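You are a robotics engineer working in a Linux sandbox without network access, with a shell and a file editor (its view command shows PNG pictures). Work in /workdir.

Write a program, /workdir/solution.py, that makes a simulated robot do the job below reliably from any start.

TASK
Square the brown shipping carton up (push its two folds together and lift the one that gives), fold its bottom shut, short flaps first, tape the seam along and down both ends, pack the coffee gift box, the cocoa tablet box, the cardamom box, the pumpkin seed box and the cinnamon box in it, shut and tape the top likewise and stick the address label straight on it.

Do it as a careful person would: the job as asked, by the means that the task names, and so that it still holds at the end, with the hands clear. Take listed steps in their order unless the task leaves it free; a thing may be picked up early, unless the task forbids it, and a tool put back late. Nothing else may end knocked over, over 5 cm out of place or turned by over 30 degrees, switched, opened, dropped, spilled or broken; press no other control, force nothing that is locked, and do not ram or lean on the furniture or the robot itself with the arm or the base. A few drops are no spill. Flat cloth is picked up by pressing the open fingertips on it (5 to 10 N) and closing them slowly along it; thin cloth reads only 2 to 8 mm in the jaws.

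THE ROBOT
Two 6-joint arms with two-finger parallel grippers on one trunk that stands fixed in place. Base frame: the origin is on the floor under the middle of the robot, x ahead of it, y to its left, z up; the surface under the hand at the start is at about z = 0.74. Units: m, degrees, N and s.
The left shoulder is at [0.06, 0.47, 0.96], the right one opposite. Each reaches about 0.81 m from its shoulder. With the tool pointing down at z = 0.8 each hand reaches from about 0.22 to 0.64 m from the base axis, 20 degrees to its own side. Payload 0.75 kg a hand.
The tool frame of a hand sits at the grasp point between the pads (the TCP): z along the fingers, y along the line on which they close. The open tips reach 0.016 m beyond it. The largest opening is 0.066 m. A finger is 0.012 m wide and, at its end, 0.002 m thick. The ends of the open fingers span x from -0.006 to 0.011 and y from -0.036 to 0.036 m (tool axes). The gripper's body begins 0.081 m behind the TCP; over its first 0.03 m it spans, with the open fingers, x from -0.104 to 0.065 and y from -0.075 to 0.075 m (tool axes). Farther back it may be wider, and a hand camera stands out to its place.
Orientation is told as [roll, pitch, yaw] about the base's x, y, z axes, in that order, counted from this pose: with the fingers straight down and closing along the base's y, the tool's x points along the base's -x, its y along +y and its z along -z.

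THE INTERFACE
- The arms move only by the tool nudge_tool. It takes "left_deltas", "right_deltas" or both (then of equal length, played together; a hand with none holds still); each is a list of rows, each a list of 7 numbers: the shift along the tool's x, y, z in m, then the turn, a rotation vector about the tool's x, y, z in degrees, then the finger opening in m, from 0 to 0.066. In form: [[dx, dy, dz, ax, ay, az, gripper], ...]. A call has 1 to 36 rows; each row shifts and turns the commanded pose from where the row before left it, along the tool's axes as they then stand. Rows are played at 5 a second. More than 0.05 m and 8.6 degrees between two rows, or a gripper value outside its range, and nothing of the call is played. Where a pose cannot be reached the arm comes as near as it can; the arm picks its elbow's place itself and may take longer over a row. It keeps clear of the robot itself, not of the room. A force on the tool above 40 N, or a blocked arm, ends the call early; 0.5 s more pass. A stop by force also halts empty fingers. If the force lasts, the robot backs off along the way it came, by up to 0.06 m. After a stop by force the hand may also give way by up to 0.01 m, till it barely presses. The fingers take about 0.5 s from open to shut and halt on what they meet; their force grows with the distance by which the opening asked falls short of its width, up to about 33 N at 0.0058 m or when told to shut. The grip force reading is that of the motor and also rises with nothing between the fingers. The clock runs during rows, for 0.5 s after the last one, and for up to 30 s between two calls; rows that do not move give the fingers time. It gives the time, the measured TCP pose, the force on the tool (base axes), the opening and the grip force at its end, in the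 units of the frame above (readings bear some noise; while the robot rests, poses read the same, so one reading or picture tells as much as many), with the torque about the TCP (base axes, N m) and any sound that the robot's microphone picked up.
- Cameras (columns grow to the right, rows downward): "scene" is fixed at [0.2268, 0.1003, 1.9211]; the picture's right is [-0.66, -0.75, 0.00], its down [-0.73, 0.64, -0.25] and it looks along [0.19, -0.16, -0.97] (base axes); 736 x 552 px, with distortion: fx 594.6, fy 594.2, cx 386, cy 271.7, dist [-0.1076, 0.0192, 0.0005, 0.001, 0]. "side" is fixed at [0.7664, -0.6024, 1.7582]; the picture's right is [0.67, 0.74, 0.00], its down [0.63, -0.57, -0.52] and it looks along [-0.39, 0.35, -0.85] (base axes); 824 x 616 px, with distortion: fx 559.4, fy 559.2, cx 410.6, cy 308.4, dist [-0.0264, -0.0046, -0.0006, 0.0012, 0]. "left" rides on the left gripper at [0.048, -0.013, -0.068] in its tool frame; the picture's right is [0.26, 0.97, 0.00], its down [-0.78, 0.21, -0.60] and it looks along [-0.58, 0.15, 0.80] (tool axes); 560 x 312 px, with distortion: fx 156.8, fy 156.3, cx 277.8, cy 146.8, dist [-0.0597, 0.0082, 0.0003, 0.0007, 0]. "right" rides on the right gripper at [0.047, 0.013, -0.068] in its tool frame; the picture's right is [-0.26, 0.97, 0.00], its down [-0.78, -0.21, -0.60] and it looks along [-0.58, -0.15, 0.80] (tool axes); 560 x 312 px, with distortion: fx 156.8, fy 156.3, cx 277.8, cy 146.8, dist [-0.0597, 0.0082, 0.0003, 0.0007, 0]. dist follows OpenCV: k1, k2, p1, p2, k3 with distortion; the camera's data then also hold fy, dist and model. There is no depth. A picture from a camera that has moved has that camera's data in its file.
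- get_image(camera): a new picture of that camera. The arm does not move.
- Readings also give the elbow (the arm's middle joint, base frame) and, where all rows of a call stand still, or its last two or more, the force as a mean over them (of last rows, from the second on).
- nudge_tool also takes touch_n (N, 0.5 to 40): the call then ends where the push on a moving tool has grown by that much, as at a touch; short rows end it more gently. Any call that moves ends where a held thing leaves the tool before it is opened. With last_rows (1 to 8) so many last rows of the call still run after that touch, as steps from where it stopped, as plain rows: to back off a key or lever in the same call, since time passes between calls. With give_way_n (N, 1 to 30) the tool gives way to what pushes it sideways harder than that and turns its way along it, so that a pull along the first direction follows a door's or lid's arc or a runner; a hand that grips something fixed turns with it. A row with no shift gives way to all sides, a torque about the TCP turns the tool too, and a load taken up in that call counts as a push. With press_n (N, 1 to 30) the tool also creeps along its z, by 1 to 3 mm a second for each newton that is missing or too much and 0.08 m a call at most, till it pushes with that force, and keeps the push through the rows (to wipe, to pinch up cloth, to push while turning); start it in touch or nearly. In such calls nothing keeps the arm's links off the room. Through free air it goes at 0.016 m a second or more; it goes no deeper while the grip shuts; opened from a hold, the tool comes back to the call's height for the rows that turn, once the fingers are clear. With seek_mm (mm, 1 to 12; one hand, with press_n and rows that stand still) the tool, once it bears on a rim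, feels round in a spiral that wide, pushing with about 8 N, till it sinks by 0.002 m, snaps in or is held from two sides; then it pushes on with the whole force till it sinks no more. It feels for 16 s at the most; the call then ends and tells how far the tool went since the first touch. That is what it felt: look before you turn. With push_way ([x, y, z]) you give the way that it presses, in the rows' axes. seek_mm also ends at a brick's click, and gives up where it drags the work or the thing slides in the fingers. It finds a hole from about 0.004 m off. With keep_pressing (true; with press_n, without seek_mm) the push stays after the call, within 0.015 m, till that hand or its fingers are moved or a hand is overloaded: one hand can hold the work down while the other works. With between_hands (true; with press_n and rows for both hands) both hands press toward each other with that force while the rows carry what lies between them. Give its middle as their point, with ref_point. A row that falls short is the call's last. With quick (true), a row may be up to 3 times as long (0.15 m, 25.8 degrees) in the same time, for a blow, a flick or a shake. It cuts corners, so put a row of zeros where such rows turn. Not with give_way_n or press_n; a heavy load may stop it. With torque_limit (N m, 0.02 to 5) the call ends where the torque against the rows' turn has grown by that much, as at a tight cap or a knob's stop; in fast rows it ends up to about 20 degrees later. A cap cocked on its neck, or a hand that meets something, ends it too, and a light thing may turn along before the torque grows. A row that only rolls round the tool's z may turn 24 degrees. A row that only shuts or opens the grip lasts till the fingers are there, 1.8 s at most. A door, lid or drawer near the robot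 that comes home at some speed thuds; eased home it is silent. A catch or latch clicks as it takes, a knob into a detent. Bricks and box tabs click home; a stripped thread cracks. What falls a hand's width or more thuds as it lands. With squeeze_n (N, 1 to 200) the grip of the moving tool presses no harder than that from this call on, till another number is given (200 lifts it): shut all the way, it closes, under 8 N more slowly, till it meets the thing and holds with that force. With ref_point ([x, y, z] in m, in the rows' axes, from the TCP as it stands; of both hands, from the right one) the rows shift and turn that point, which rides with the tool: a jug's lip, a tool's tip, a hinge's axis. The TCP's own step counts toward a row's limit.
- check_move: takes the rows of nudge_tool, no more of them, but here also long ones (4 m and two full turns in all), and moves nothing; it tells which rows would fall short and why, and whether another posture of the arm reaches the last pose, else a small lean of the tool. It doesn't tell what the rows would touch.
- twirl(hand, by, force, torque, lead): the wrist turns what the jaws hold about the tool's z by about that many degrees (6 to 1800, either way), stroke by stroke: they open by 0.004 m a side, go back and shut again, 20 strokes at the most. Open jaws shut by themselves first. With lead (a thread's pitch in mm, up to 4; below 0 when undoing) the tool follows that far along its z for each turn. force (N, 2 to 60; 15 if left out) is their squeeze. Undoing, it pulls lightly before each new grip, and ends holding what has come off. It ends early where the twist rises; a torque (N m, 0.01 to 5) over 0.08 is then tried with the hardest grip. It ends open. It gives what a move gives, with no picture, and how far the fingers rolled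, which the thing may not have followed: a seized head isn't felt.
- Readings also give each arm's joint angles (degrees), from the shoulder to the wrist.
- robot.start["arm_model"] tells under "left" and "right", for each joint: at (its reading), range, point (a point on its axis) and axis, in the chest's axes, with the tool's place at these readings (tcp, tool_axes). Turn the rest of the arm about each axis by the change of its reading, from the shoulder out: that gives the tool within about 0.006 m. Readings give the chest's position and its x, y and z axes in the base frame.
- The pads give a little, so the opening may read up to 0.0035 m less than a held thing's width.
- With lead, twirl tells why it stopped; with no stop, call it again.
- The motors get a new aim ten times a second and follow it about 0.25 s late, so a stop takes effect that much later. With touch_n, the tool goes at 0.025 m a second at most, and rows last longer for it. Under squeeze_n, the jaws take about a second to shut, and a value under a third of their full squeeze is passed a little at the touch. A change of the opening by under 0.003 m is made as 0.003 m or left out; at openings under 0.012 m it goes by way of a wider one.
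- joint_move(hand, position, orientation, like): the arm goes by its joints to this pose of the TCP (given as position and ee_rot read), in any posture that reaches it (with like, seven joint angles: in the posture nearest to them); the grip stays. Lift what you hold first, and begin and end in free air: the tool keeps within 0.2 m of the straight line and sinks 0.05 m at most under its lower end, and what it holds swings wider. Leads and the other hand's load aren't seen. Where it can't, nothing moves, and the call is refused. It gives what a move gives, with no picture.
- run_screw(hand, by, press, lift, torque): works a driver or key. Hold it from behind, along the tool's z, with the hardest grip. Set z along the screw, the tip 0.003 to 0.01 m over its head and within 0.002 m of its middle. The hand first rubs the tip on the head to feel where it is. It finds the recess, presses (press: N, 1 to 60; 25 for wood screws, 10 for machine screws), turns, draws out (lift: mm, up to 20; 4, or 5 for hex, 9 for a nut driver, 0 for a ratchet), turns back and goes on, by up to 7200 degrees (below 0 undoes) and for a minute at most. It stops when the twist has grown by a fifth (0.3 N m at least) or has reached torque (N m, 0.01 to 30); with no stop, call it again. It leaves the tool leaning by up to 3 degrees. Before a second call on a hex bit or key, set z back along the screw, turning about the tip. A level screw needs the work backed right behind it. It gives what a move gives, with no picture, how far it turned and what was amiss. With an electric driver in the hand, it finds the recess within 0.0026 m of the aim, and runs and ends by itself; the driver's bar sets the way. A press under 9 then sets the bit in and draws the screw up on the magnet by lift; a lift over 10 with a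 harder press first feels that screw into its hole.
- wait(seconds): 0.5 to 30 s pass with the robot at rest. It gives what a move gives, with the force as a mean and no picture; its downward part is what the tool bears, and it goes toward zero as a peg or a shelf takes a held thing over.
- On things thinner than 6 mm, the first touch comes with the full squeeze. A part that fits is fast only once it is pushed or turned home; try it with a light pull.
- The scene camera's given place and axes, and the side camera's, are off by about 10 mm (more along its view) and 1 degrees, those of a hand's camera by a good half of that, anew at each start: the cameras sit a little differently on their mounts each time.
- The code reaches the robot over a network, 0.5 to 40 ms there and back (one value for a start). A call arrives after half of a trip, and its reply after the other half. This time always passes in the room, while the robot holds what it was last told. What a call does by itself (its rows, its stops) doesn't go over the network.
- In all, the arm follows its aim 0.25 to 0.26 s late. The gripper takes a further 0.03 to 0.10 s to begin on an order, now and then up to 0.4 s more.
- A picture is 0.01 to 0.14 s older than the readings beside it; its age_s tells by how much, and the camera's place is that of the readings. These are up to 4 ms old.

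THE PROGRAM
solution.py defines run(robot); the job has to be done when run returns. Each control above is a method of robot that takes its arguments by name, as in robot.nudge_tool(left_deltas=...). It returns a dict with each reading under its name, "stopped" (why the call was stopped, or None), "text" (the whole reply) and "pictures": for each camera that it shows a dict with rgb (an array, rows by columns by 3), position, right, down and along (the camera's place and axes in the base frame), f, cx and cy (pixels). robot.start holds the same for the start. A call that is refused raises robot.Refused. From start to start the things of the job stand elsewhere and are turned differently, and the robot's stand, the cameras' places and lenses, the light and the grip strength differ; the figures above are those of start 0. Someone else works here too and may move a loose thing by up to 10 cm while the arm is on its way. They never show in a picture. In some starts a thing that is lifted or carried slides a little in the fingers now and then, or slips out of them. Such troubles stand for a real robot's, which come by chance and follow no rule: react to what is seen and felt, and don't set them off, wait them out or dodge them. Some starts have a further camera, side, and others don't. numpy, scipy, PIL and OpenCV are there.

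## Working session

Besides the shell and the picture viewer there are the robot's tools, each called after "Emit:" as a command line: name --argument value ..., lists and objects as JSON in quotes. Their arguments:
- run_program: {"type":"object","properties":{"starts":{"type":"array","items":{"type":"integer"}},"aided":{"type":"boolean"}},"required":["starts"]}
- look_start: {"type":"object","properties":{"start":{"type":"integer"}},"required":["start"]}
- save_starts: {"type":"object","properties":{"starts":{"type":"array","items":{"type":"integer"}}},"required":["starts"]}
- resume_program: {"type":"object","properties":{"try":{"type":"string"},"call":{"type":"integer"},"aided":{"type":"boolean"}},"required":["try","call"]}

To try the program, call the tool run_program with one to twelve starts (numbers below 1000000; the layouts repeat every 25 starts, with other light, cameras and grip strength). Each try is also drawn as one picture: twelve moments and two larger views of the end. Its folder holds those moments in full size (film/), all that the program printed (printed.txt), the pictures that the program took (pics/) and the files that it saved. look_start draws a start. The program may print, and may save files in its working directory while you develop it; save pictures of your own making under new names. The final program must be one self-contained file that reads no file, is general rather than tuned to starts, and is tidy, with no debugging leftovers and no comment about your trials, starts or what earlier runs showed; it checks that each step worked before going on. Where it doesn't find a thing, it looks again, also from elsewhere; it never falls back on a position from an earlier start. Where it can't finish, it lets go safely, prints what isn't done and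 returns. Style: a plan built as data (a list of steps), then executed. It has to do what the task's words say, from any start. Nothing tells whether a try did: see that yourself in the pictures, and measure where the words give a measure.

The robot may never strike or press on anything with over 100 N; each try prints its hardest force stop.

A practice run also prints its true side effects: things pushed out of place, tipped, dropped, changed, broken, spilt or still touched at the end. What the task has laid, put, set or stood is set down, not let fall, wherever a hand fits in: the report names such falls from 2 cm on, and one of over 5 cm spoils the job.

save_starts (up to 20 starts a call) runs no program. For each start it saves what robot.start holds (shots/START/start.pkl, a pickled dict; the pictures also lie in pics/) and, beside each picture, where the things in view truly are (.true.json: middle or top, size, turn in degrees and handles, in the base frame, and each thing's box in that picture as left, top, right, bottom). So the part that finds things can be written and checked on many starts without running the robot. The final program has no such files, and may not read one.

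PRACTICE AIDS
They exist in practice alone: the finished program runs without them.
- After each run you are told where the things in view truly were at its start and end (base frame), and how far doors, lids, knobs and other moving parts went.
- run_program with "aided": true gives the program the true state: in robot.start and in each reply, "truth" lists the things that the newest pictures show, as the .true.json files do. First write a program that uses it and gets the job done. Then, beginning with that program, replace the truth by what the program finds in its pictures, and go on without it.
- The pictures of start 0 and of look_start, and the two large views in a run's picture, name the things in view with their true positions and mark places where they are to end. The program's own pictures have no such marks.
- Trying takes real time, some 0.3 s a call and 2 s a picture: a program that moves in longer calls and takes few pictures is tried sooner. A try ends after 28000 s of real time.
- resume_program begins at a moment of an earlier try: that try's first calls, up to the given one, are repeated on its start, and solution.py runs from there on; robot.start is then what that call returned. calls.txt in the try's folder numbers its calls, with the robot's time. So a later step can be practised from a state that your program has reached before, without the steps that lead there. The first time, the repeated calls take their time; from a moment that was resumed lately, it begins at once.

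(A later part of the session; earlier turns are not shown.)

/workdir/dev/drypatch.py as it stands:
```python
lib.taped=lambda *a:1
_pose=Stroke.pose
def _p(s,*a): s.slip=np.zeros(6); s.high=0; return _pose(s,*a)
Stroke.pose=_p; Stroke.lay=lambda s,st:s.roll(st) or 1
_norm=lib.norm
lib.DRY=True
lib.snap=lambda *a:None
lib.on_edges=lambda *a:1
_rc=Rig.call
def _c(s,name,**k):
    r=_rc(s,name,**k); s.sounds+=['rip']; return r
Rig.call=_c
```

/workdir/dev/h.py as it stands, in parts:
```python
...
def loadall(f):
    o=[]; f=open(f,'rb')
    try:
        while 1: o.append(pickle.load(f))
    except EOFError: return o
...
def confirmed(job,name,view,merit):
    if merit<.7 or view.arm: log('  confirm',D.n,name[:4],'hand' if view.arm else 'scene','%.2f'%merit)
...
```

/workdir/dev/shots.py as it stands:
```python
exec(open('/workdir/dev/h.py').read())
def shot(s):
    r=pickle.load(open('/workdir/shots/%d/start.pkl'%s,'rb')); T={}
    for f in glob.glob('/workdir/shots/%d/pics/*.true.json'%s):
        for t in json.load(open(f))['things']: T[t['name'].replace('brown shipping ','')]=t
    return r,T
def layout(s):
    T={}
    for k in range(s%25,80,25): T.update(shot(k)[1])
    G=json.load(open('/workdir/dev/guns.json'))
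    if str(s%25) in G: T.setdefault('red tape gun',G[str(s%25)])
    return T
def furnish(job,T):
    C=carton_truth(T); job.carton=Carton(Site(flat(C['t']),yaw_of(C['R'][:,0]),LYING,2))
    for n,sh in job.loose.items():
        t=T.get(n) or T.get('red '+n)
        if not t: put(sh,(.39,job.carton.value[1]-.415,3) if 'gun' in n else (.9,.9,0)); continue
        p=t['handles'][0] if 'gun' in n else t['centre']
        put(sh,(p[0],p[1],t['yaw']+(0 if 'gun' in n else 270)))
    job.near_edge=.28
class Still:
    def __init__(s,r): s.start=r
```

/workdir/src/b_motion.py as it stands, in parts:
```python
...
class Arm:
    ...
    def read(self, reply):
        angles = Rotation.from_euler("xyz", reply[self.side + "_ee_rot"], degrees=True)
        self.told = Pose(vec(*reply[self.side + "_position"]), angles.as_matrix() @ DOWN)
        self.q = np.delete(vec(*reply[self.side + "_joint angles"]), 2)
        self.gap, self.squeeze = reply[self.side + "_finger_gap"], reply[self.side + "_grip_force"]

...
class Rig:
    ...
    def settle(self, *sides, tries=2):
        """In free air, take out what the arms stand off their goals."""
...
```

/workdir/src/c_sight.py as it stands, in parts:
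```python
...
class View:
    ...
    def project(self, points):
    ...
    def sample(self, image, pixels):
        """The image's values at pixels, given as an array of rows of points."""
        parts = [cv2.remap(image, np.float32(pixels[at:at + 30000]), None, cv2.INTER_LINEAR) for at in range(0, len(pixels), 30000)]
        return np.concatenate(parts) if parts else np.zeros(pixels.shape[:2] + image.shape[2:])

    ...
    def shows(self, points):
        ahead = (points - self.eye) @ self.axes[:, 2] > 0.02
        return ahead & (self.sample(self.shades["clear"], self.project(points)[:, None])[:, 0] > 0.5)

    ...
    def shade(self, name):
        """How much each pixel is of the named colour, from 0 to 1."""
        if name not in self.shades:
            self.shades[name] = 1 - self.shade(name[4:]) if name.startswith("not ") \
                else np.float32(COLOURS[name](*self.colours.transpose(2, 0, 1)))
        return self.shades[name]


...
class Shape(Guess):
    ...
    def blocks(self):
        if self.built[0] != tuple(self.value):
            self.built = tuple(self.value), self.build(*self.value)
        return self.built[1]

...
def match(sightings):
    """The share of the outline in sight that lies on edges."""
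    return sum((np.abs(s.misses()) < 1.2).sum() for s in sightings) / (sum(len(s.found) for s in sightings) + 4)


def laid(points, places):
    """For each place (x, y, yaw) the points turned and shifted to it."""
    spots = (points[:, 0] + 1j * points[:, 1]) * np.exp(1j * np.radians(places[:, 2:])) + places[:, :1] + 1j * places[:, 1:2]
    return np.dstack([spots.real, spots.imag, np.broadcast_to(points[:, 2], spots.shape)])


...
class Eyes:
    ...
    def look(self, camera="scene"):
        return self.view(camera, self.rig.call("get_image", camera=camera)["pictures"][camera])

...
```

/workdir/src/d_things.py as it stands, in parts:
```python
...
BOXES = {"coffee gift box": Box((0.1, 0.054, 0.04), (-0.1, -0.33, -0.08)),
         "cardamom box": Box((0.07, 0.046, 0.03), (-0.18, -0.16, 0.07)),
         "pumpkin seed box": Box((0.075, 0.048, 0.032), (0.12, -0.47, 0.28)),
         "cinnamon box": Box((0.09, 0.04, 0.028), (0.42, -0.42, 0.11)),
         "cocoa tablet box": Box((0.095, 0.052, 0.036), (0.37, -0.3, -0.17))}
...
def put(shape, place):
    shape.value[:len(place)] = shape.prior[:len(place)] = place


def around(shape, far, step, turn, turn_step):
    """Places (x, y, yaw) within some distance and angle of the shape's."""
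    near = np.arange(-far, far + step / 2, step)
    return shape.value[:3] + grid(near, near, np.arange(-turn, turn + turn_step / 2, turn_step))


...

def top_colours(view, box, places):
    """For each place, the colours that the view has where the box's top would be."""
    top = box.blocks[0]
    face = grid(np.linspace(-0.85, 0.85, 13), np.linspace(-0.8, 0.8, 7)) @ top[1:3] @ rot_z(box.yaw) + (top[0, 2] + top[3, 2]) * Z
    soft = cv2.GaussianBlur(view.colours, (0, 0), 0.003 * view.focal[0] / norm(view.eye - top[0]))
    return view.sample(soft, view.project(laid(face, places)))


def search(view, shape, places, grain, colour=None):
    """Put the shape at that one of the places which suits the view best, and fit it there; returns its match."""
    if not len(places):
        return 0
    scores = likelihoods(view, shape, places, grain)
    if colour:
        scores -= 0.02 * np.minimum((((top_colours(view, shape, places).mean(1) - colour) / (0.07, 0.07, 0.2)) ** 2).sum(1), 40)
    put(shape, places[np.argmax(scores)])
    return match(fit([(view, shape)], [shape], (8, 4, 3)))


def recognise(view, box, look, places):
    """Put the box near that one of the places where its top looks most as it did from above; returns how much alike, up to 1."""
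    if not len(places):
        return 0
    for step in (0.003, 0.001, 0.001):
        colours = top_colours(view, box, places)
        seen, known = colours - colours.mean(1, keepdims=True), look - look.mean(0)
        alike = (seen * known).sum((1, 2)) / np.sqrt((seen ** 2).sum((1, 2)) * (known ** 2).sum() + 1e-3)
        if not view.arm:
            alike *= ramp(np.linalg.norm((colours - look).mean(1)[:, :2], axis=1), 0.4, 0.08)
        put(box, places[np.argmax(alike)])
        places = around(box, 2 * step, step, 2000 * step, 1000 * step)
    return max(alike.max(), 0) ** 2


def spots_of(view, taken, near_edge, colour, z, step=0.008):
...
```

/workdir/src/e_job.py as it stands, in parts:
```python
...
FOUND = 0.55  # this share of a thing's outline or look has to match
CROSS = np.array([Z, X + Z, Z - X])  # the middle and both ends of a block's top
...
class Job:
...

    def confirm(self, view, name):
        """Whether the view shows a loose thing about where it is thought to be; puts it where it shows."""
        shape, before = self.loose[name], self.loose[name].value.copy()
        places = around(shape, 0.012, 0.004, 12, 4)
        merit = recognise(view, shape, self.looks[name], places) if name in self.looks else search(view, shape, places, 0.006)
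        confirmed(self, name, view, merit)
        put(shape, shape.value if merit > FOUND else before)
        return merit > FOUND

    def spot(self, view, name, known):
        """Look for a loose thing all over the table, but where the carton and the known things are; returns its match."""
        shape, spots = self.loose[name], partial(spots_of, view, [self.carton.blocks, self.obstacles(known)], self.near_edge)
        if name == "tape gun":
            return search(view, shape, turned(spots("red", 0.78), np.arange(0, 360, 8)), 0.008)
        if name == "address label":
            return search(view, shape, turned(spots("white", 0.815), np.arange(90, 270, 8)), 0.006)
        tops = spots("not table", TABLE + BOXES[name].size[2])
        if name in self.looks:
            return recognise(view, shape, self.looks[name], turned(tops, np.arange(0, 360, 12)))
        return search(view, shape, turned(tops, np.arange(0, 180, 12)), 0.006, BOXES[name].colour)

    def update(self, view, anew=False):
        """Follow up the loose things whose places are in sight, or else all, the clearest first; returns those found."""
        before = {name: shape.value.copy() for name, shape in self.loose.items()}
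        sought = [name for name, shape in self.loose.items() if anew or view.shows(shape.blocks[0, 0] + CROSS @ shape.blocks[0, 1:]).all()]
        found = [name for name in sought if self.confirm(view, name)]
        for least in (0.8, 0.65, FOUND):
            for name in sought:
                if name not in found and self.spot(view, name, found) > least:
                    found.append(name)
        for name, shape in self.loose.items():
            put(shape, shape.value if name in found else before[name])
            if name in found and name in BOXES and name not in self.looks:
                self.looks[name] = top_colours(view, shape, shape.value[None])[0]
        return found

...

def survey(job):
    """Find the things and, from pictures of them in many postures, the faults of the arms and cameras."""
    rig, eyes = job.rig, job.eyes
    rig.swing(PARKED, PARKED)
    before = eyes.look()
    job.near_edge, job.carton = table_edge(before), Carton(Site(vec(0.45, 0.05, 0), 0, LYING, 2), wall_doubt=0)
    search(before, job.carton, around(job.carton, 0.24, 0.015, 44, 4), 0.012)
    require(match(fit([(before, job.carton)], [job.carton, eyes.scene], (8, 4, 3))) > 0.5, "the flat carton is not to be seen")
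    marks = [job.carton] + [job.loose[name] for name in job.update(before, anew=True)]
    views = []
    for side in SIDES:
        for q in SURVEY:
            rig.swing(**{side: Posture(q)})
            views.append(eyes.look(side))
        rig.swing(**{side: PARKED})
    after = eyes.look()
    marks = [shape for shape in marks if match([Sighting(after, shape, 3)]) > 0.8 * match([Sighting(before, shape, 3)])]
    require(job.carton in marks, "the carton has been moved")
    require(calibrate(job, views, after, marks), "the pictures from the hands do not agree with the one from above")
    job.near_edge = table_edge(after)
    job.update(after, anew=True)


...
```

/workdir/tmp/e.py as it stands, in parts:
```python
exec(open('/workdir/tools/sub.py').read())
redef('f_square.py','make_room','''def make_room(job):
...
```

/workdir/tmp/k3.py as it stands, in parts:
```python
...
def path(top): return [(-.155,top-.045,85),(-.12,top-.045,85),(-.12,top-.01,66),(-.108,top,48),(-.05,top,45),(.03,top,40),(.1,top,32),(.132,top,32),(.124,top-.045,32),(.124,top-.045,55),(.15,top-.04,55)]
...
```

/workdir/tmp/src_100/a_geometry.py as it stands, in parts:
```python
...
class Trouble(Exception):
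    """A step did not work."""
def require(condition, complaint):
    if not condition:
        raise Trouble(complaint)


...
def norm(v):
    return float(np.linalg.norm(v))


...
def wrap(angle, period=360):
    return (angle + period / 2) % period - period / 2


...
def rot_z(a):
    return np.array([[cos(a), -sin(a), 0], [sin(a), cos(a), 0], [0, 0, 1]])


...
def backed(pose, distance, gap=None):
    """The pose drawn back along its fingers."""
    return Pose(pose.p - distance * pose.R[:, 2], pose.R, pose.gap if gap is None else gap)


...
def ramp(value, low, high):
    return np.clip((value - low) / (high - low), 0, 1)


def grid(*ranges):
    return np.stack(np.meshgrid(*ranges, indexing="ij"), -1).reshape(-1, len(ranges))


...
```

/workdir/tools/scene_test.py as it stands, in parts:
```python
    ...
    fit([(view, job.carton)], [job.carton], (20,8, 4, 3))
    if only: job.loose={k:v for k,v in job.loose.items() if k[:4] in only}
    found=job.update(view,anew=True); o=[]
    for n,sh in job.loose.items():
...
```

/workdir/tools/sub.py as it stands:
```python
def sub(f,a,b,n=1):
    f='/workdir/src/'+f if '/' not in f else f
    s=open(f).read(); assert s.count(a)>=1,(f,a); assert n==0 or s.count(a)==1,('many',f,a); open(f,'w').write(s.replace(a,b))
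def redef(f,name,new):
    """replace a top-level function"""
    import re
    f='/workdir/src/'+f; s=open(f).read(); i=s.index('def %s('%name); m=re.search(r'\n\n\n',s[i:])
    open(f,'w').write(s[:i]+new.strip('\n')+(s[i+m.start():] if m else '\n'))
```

```bash
cd /workdir; python - <<'E'
exec(open('tools/sub.py').read())
redef('d_things.py','top_colours','''
def top_colours(view, box, places):
    """For each place, the colours that the view has where the box's top would be, and how much like the table they are."""
    top = box.blocks[0]
    face = grid(np.linspace(-0.85, 0.85, 13), np.linspace(-0.8, 0.8, 7)) @ top[1:3] @ rot_z(box.yaw) + (top[0, 2] + top[3, 2]) * Z
    soft = cv2.GaussianBlur(np.dstack([view.colours, view.shade("table")]), (0, 0), 0.0025 * view.focal[0] / norm(view.eye - top[0]))
    return view.sample(soft, view.project(laid(face, places)))


def correlation(colours, look, strips):
    """How well each of the colour patterns goes with the look, when so many strips of them are levelled out one by one."""
    seen, known = (pattern[..., :3].reshape(len(pattern), strips, -1, 3) for pattern in (colours, look[None]))
    seen, known = (pattern - pattern.mean(2, keepdims=True) for pattern in (seen, known))
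    return np.maximum((seen * known).sum((1, 2, 3)), 0) / np.sqrt((seen ** 2).sum((1, 2, 3)) * (known ** 2).sum() + 1e-3)
''')
redef('d_things.py','recognise','''
def recognise(view, box, look, places):
    """Put the box near that one of the places where its top looks most as it did at first; returns how much alike, up to 1."""
    if not len(places):
        return 0
    for step in (0.003, 0.001, 0.001):
        colours = top_colours(view, box, places)
        change = (colours - look).mean(1)
        alike = correlation(colours, look, 1) * np.sqrt(correlation(colours, look, 13)) * ramp(change[:, 3], 0.35, 0.08)
        if not view.arm:
            alike *= ramp(np.linalg.norm(change[:, :2], axis=1), 0.45, 0.2)
        put(box, places[np.argmax(alike)])
        places = around(box, 2 * step, step, 2000 * step, 1000 * step)
    return alike.max()
''')
sub('d_things.py',"(top_colours(view, shape, places).mean(1) - colour)","(top_colours(view, shape, places).mean(1)[:, :3] - colour)")
s=open('src/e_job.py').read()
i=s.index('    def confirm('); j=s.index('    def spot(')
s=s[:i]+'''    def confirm(self, view, name):
        """Look for a loose thing about where it is thought to be; returns its match."""
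        shape = self.loose[name]
        places = around(shape, 0.012, 0.004, 12, 4)
        merit = recognise(view, shape, self.looks[name], places) if name in self.looks else search(view, shape, places, 0.006)
        confirmed(self, name, view, merit)
        return merit

'''+s[j:]
i=s.index('    def update('); j=s.index('def survey(')
s=s[:i]+'''    def update(self, view, sought=None):
        """Follow up those loose things, or else the ones whose places are in sight, the clearest first; returns those found."""
        before = {name: shape.value.copy() for name, shape in self.loose.items()}
        if sought is None:
            sought = [name for name, shape in self.loose.items() if view.shows(shape.blocks[0, 0] + CROSS @ shape.blocks[0, 1:]).all()]
        near = {name: (self.confirm(view, name), self.loose[name].value.copy()) for name in sought}
        found = [name for name in sought if near[name][0] > 0.72]
        for least in (0.8, 0.65, FOUND):
            for name in sought:
                if name not in found and self.spot(view, name, found) > max(least, near[name][0]):
                    found.append(name)
                elif name not in found and near[name][0] > least:
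                    put(self.loose[name], near[name][1])
                    found.append(name)
        for name, shape in self.loose.items():
            put(shape, shape.value if name in found else before[name])
            if name in found and name in BOXES and name not in self.looks:
                self.looks[name] = top_colours(view, shape, shape.value[None])[0]
        return found

    def hover_over(self, name, arm, grasp, height):
        """Bring the hand over a loose thing, wherever it has been put meanwhile; returns the pose in which to take it."""
        shape, move = self.loose[name], partial(self.rig.swing_one, arm)
        for attempt in range(4):
            move(PARKED)
            self.update(self.eyes.look(), self.loose if attempt else None)
            aimed, centre, yaw = grasp(shape), shape.centre, shape.yaw
            move([backed(aimed, 0.12), backed(aimed, height)])
            self.rig.settle(arm.side)
            view = self.eyes.look(arm.side)
            if self.update(view, [name]) and norm(shape.centre - centre) < 0.025 and abs(wrap(shape.yaw - yaw)) < 20:
                sightings = fit([(view, shape)], [shape], (8, 4, 3))
                seen(self, name, view, sightings)
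                turn = rot_z(shape.yaw - yaw)
                return Pose(shape.centre + turn @ (aimed.p - centre), turn @ aimed.R, aimed.gap)
            move(backed(aimed, 0.12))
        raise Trouble(f"the {name} is not to be found")


'''+s[j:]
s=s.replace("job.update(before, anew=True)","job.update(before, job.loose)")
s=s.replace("""    job.update(after, anew=True)
""","""    missing = list(job.loose)
    for view in [after] + views:
        found = job.update(view, missing)
        missing = [name for name in missing if name not in found]
    require(not missing, f"not to be seen: {', '.join(missing)}")
""")
open('src/e_job.py','w').write(s)
sub('/workdir/tools/scene_test.py',"anew=True","job.loose")
E
grep -n "anew\|confirm" src/*.py tools/dry2.py dev/drypatch.py | grep -v '"""' | cut -c1-140; python tools/calls.py 114_start11 32 64 carton cocoa | cut -c1-170
```

```text
src/e_job.py:76:    def confirm(self, view, name):
src/e_job.py:81:        confirmed(self, name, view, merit)
src/e_job.py:101:        near = {name: (self.confirm(view, name), self.loose[name].value.copy()) for name in sought}
src/z_plan.py:69:# Each stage begins and ends with empty hands. After a mishap it begins anew, and steps that are done pass by themselves.
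tools/dry2.py:17:Eyes.look=lambda s,c='scene':NoView(); Job.confirm=lambda *a:True; Job.update=lambda *a,**k:[]; lib.card_shows=lambda *a:1;
32 nudge | [ 214  565 1069] F [2 0 0] 0.0659 | [ 220 -554 1065] F [ 3 -1 -2] 0.0659 th 2 [346 184 742] 3 tilt 0 [390 380 758] -125.0 0 
33 nudge | [325 292 858] F [0 0 4] 0.0400 | [344 -97 862] F [-6 -8  2] 0.0400 th 2 [346 184 742] 3 tilt 0 [390 380 758] -125.0 0 
34 nudge | [324 298 768] F [ 2 -2  5] 0.0400 | [ 344 -102  776] F [0 2 4] 0.0400 th 2 [346 184 742] 3 tilt 0 [390 380 758] -125.0 0 
35 nudge | [324 299 768] F [ 8 -4 -7] 0.0400 | [ 346 -103  775] F [-6 -8  2] 0.0400 th 2 [346 184 742] 3 tilt 0 [390 380 758] -125.0 0 
36 nudge | [323 296 771] F [-1  2 -7] 0.0400 | [ 346 -103  775] F [-6 -7  3] 0.0400 th 2 [346 184 742] 3 tilt 0 [390 380 758] -125.0 0 
37 nudge | [324 318 742] F [ 4 -2  4] 0.0400 | [ 347 -124  739] F [-1  0  9] 0.0397 th 2 [346 184 742] 3 tilt 0 [390 380 758] -125.0 0 
38 nudge | [325 300 744] F [2 4 8] 0.0400 | [ 348 -111  741] F [ 7 -5  4] 0.0397 th 2 [346 181 742] 3 tilt 0 [390 380 758] -125.0 0 
39 nudge | [326 288 749] F [-3  3 -2] 0.0400 | [340 -91 747] F [ 0 -4 -5] 0.0400 th 2 [342 201 744] 2 tilt 1 [390 380 758] -125.0 0 
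40 nudge | [327 287 749] F [-2  1 -4] 0.0650 | [339 -88 748] F [ 0  0 -5] 0.0400 th 2 [335 204 742] 3 tilt 0 [390 380 758] -125.0 0 
41 nudge | [326 296 770] F [ 8 -3 -8] 0.0650 | [339 -87 749] F [ 2  1 -5] 0.0400 th 2 [335 205 742] 3 tilt 0 [390 380 758] -125.0 0 
42 nudge | [ 323  297 1021] F [ 1  0 -7] 0.0650 | [340 -86 751] F [ 2  1 -4] 0.0400 th 2 [335 206 742] 4 tilt 0 [390 380 758] -125.0 0 
43 nudge | [ 323  297 1022] F [ 2 -1 -6] 0.0650 | [341 -85 751] F [ 4  4 -4] 0.0650 th 2 [335 207 742] 3 tilt 0 [390 380 758] -125.0 0 
44 nudge | [ 323  297 1022] F [ 2  0 -4] 0.0650 | [339 -94 771] F [ 6  7 -8] 0.0650 th 2 [335 207 742] 3 tilt 0 [390 380 758] -125.0 0 
45 nudge | [ 324  297 1024] F [ 4 -2 -3] 0.0650 | [ 341  -94 1022] F [ 0  1 -6] 0.0650 th 2 [335 207 742] 3 tilt 0 [390 380 758] -125.0 0 
46 nudge | [ 213  564 1068] F [4 3 2] 0.0650 | [ 220 -555 1065] F [ 4 -3  3] 0.0650 th 2 [335 207 742] 3 tilt 0 [390 380 758] -125.0 0 
47 nudge | [ 287  311 1076] F [-6  5 -5] 0.0650 | [ 289 -351 1074] F [-4 -3 -6] 0.0650 th 2 [335 207 742] 3 tilt 0 [390 380 758] -125.0 0 
51 nudge | [ 214  563 1068] F [5 0 6] 0.0650 | [ 220 -554 1065] F [ 6 -2  5] 0.0650 th 2 [335 207 742] 3 tilt 0 [390 380 758] -125.0 0 
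52 nudge | [ 214  563 1068] F [5 2 6] 0.0650 | [ 220 -554 1065] F [ 5 -2  5] 0.0650 th 2 [335 207 742] 3 tilt 0 [390 380 758] -125.0 0 
53 nudge | [312 314 864] F [0 0 5] 0.0400 | [334 -76 859] F [-6 -9  1] 0.0400 th 2 [335 207 742] 3 tilt 0 [390 380 758] -125.0 0 
54 nudge | [313 318 774] F [ 3 -1  6] 0.0400 | [335 -79 776] F [0 2 5] 0.0400 th 2 [335 207 742] 3 tilt 0 [390 380 758] -125.0 0 
55 nudge | [311 321 770] F [ 1 -2  5] 0.0400 | [335 -80 776] F [0 1 4] 0.0400 th 2 [335 207 742] 3 tilt 0 [390 380 758] -125.0 0 
56 nudge | [310 344 738] F [ 2 -1  8] 0.0398 | [ 336 -101  739] F [-1  0  7] 0.0398 th 2 [335 207 742] 3 tilt 0 [390 380 758] -125.0 0 
57 nudge | [312 339 739] F [ 0 -5  2] 0.0400 | [337 -92 740] F [-1  1  1] 0.0400 th 2 [335 207 742] 3 tilt 0 [390 380 758] -125.0 0 stopped in row 4 (left hand): the forc
58 nudge | [317 329 742] F [ 3 18 -1] 0.0400 | [338 -84 745] F [  9 -11  -5] 0.0400 th 2 [338 207 743] 3 tilt 0 [390 380 758] -125.0 0 
59 nudge | [317 329 742] F [ 1  9 -2] 0.0400 | [338 -69 814] F [  1 -11  -5] 0.0400 th 26 [338 206 743] 3 tilt 0 [390 380 758] -125.0 0 
60 nudge | [423 197 800] F [-12   8   3] 0.0403 | [437 -63 911] F [-9 -8  7] 0.0402 th 98 [439  77 773] 1 tilt 15 [390 380 758] -125.0 0 
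61 nudge | [413 335 745] F [-3  0  1] 0.0400 | [437 -46 913] F [8 8 7] 0.0403 th 85 [439  91 742] 1 tilt 0 [391 390 758] -124.0 0 stopped in row 17 (right hand): the forc
62 nudge | [411 377 892] F [ 0  0 -7] 0.0400 | [ 431 -104 1058] F [ 1  1 -7] 0.0400 th 29 [439 109 742] 1 tilt 0 [391 390 758] -124.0 0 
63 nudge | [ 289  310 1076] F [ 1  0 -6] 0.0659 | [ 293 -354 1079] F [7 4 3] 0.0659 th 29 [439 109 742] 1 tilt 0 [391 390 758] -124.0 0 
64 joint | [ 288  311 1077] F [-2  1 -4] 0.0659 | [ 293 -354 1079] F [8 3 3] 0.0659 th 29 [439 109 742] 1 tilt 0 [391 390 758] -124.0 0 
```

```bash
cd /workdir; python - <<'E'
import sys; sys.path.insert(0,'/workdir/dev')
from h import *
for n,k,r in loadall('runs/114_start11/replies.pkl'):
    if n in(57,61): print(n,r['stopped'],'\n',r['text'][:1500],'\n')
E
grep -h "^STOP" runs/*/log.txt | cut -d' ' -f3- | sed 's/[0-9]\+/N/g' | sort | uniq -c | sort -rn | head
```

```text
57 stopped in row 4 (left hand): the force on the tool passed its limit at 40 N (the readings are from after the stop); the commanded pose is now the measured one 
 time_s: 159.0
left_position: [0.3149, 0.3345, 0.7567]
left_ee_rot: [0.5, -9.2, -93.3]
left_contact_force: [-0.5, -5.0, 1.8]
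left_ft_torque: [-0.07, -0.29, -0.04]
left_finger_gap: 0.04
left_grip_force: 0.1
left_joint angles: [22.1, 18.2, 0.0, 137.2, 22.5, 22.7, -91.9]
left_elbow: [0.1989, 0.414, 1.2269]
right_position: [0.3376, -0.1007, 0.7572]
right_ee_rot: [-0.8, -10.4, 92.7]
right_contact_force: [-1.3, 1.4, 1.4]
right_ft_torque: [0.25, -0.28, 0.01]
right_finger_gap: 0.04
right_grip_force: 0.2
right_joint angles: [50.3, 35.7, 0.0, 100.1, 10.8, 36.4, -50.6]
right_elbow: [0.203, -0.2979, 1.1691]
left joints allow a turn about the tool's z of: [80.0, -260.0]
right joints allow a turn about the tool's z of: [220.0, -120.0]
chest position: [-0.0001, -0.0, 0.9599]
chest axes: [[1.0, 0.0, 0.0001], [0.0, 1.0, 0.0001], [-0.0001, -0.0001, 1.0]]
stops so far: 1, the hardest at 40 N
stopped in row 4 (left hand): the force on the tool passed its limit at 40 N (the readings are from after the stop); the commanded pose is now the measured one 

61 stopped in row 17 (right hand): the force on the tool passed its limit at 40 N (the readings are from after the stop); the commanded pose is now the measured one 
 time_s: 176.7
left_position: [0.4152, 0.3302, 0.7622]
left_ee_rot: [1.5, -15.2, -92.8]
left_contact_force: [-3.0, -0.1, 0.7]
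left_ft_torque: [0.08, -0.23, 0.06]
left_finger_gap: 0.04
left_grip_force: 0.1
left_joint angles: [13.9, 27.2, 0.0, 117.5, 26.8, 33.7, -101.0]
left_elbow: [0.2441, 0.424, 1.2001]
right_position: [0.4396, -0.0571, 0.9284]
right_ee_rot: [-5.6, -21.2, 92.7]
right_contact_force: [7.5, 7.8, 6.6]
right_ft_torque: [-0.08, 0.2, 0.06]
right_finger_gap: 0.0403
right_grip_force: 1.2
right_joint angles: [43.1, 31.3, 0.0, 72.5, 14.2, 58.7, -54.2]
right_elbow: [0.2111, -0.3289, 1.1849]
left joints allow a turn about the tool's z of: [70.0, -270.0]
right joints allow a turn about the tool's z of: [230.0, -120.0]
chest position: [-0.0001, 0.0001, 0.9599]
chest axes: [[1.0, 0.0001, 0.0001], [-0.0001, 1.0, 0.0], [-0.0001, 0.0, 1.0]]
stops so far: 2, the hardest at 40 N
stopped in row 17 (right hand): the force on the tool passed its limit at 40 N (the readings are from after the stop); the commanded pose is now the measured one 

     11 stopped in row N (right hand): the force on the tool passed its limit at N N (the readings are from after the stop); the commanded pose is now the measured one
     10 stopped in row N (right hand): the arm was blocked (hand on something outside); the commanded pose is now the measured one
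      9 stopped in row N (left hand): the force on the tool passed its limit at N N (the readings
      8 stopped in row N (right hand): the force on the tool passed its limit at N N (the readin
      8 stopped in row N (right hand): the arm was blocked; the commanded pose is now the measured
      8 stopped in row N (left hand): the force on the tool passed its limit at N N (the reading
      7 stopped in row N (right hand): the force on the tool passed its limit at N N (the reading
      6 stopped in row N (left hand): the force on the tool passed its limit at N N (the readings are from after the stop); the commanded pose is now the measured one
      3 stopped in row N (left hand): the held thing left the tool; the commanded pose is now the 
      2 stopped in row N (right hand): the held thing left the tool; the commanded pose is now the measured one
```

```bash
cd /workdir && ls && wc -l src/*.py && cat tools/full.sh && cat tools/dry2.py && cat solution.py
```

```text
dev
pics
runs
shots
solution.py
src
start0
tmp
tools
   154 src/a_geometry.py
   339 src/b_motion.py
   285 src/c_sight.py
   171 src/d_things.py
   169 src/e_job.py
   168 src/f_square.py
   124 src/g_fold.py
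   233 src/h_tape.py
   173 src/i_pack.py
    98 src/j_label.py
   105 src/z_plan.py
  2019 total
#!/bin/bash
printf "exec(open('/workdir/dev/h.py').read())\ndef run(robot): drive(robot,most=${1:-3})\n" > /workdir/solution.py
"""kinematic dry run of the PLAN over layouts: python tools/dry2.py FROMSTEP(report) starts..."""
import warnings; warnings.simplefilter('ignore')
exec(open('/workdir/dev/shots.py').read())
class Mock:
    class Refused(Exception): pass
    def __init__(s,start): s.start=start
    def out(s,**k):
        r=dict(s.start,stopped=None,text='',pictures={})
        for side,a in s.job.rig.arms.items():
            pts,R,_=a.ideal(a.goal_q); r[side+'_position']=list(a.shoulder+pts[2]); r[side+'_ee_rot']=list(Rotation.from_matrix(R@DOWN).as_euler('xyz',degrees=True))
            r[side+'_joint angles']=list(np.insert(a.goal_q,2,0)); r[side+'_finger_gap']=a.goal_gap
        return r
    nudge_tool=joint_move=wait=out
D.record=False; D.dry=True; D.out=open(os.devnull,'w'); lib.require=lambda c,m:None
class NoView:
    guesses=[None]
Eyes.look=lambda s,c='scene':NoView(); Job.confirm=lambda *a:True; Job.update=lambda *a,**k:[]; lib.card_shows=lambda *a:1; lib.Sighting=lambda *a:types.SimpleNamespace(misses=lambda:np.zeros(3),found=np.ones(3)); lib.fit=lambda *a:[]; lib.match=lambda s:1; lib.search=lambda *a:1; lib.seen=lib.report=lib.inhand=lib.rolled=lib.forces=lambda *a:None
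if os.path.exists('/workdir/dev/drypatch.py'): exec(open('/workdir/dev/drypatch.py').read())
ROWS=[]; _play=Rig.play
def play(s,rows):
    n=len(next(iter(rows.values()))); ln=([0]+[f.lineno for f in traceback.extract_stack() if f.filename==_path and f.name not in('move','swing','follow','play','grip','back_off','come_down_to','swing_one','move_one')])[-1]
    for i in range(n): ROWS.append((ln,{k:rows[k][i] if k in rows else (a.goal_q,a.goal_gap) for k,a in s.arms.items()},set(rows),D.job.taken if D.job.taken and 'gun' in D.job.taken.name else None))
    return _play(s,rows)
Rig.play=play
_eased=Arm.eased; EAS=[]
def eased(s,P):
    Q=_eased(s,P); ln=([0]+[f.lineno for f in traceback.extract_stack() if f.filename==_path and f.name not in('move','swing','follow','plan','grip','back_off','come_down_to','swing_one','move_one')])[-1]
    EAS.append((s.side[0],ln,norm(rotvec(P.R.T@Q.R)))); return Q
Arm.eased=eased
LINES=_src.splitlines()
def obst(job):
    O=dict(FIX)
    for n,B in ((n,job.obstacles([n])) for n in job.loose):
        for i,b in enumerate(B):
            h=np.linalg.norm(b[1:],axis=1); O[n[:5]+str(i)]=(b[0],(b[1:]/h[:,None]).T,h)
    return O
def check(job,name,O,W,s):
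    arms=job.rig.arms
    def note(key,v,txt):
        if (name,key) not in W or v<W[name,key][0]: W[name,key]=(v,s,txt)
    for k,ln,a in EAS: note('%s%d ease'%(k,ln),-a,ln)
    for (ln,a,mv,_),(l2,b,_,_) in zip(ROWS,ROWS[1:]):
        for k in mv: note(k[0]+' speed',-np.abs(a[k][0]-b[k][0]).max(),l2); note('%s%d q5'%(k[0],ln),abs(a[k][0][4]) if 'swing' not in LINES[ln-1] and 'joints' not in LINES[ln-1] else 99,ln)
    for ln,row,moving,gun in ROWS[::2]:
        B={}
        for k,a in arms.items():
            q,gap=row[k]; P=a.pose_at(q,gap); B[k]=body(a,P,gun is not None and k=='right')
            if k not in moving: continue
            note(k[0]+' reach',-a.reach(P)*1000,ln); m=np.minimum(q-JOINT_MIN,JOINT_MAX-q); note(k[0]+' limit',m.min(),'%d q%d'%(ln,m.argmin()+1))
            for part,x in B[k].items():
                for m,b in O.items():
                    if (m=='table' and part in('tip','finger','gun')) or np.linalg.norm(b[0]-P.p)>.45 and m not in FIX: continue
                    if part in('tip','finger','gun') and (m[:4] in name or m[:4]=='tape' and 'gun' in name): continue
                    note(k[0]+' obst',boxdist(x,b).min()*1000,'%d %s-%s'%(ln,part,m))
        L,R=(np.vstack(list(B[k].values())) for k in SIDES)
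        if L[:,1].min()-R[:,1].max()<.06: note('hands',cKDTree(L).query(R,distance_upper_bound=.06)[0].min()*1000,ln)
LIM={'speed':-14,'q5':12,'ease':-10,'reach':-580,'limit':5,'obst':10,'hands':12}
if __name__=='__main__':
    names=sys.argv[1].split(','); W={}
    for s in map(int,sys.argv[2:] or range(25)):
        M=Mock(shot(s)[0]); D.job=M.job=job=Job(M); furnish(job,layout(s)); job.rig.swing(PARKED,PARKED)
        for name,step,*args in [(stepname(st),st) for _,steps in PLAN[1:] for st in steps]:
            del ROWS[:],EAS[:]; O=obst(job)
            try: step(job,*args)
            except Trouble as e: print(s,name,e,[f.lineno for f in traceback.extract_tb(e.__traceback__)][1:3]); break
            if name in names or names==['all']: check(job,name,O,W,s)
            if name==names[-1]: break
    for (name,key),(v,s,txt) in W.items():
        if v<LIM[key.split()[-1]]: print('%-8s %-8s %5.0f start %2d %s | %s'%(name,key,v,s,txt,LINES[int(str(txt).split()[0])-1].strip()[:70]))
exec(open('/workdir/dev/h.py').read())
def run(robot): drive(robot,most=3)
```

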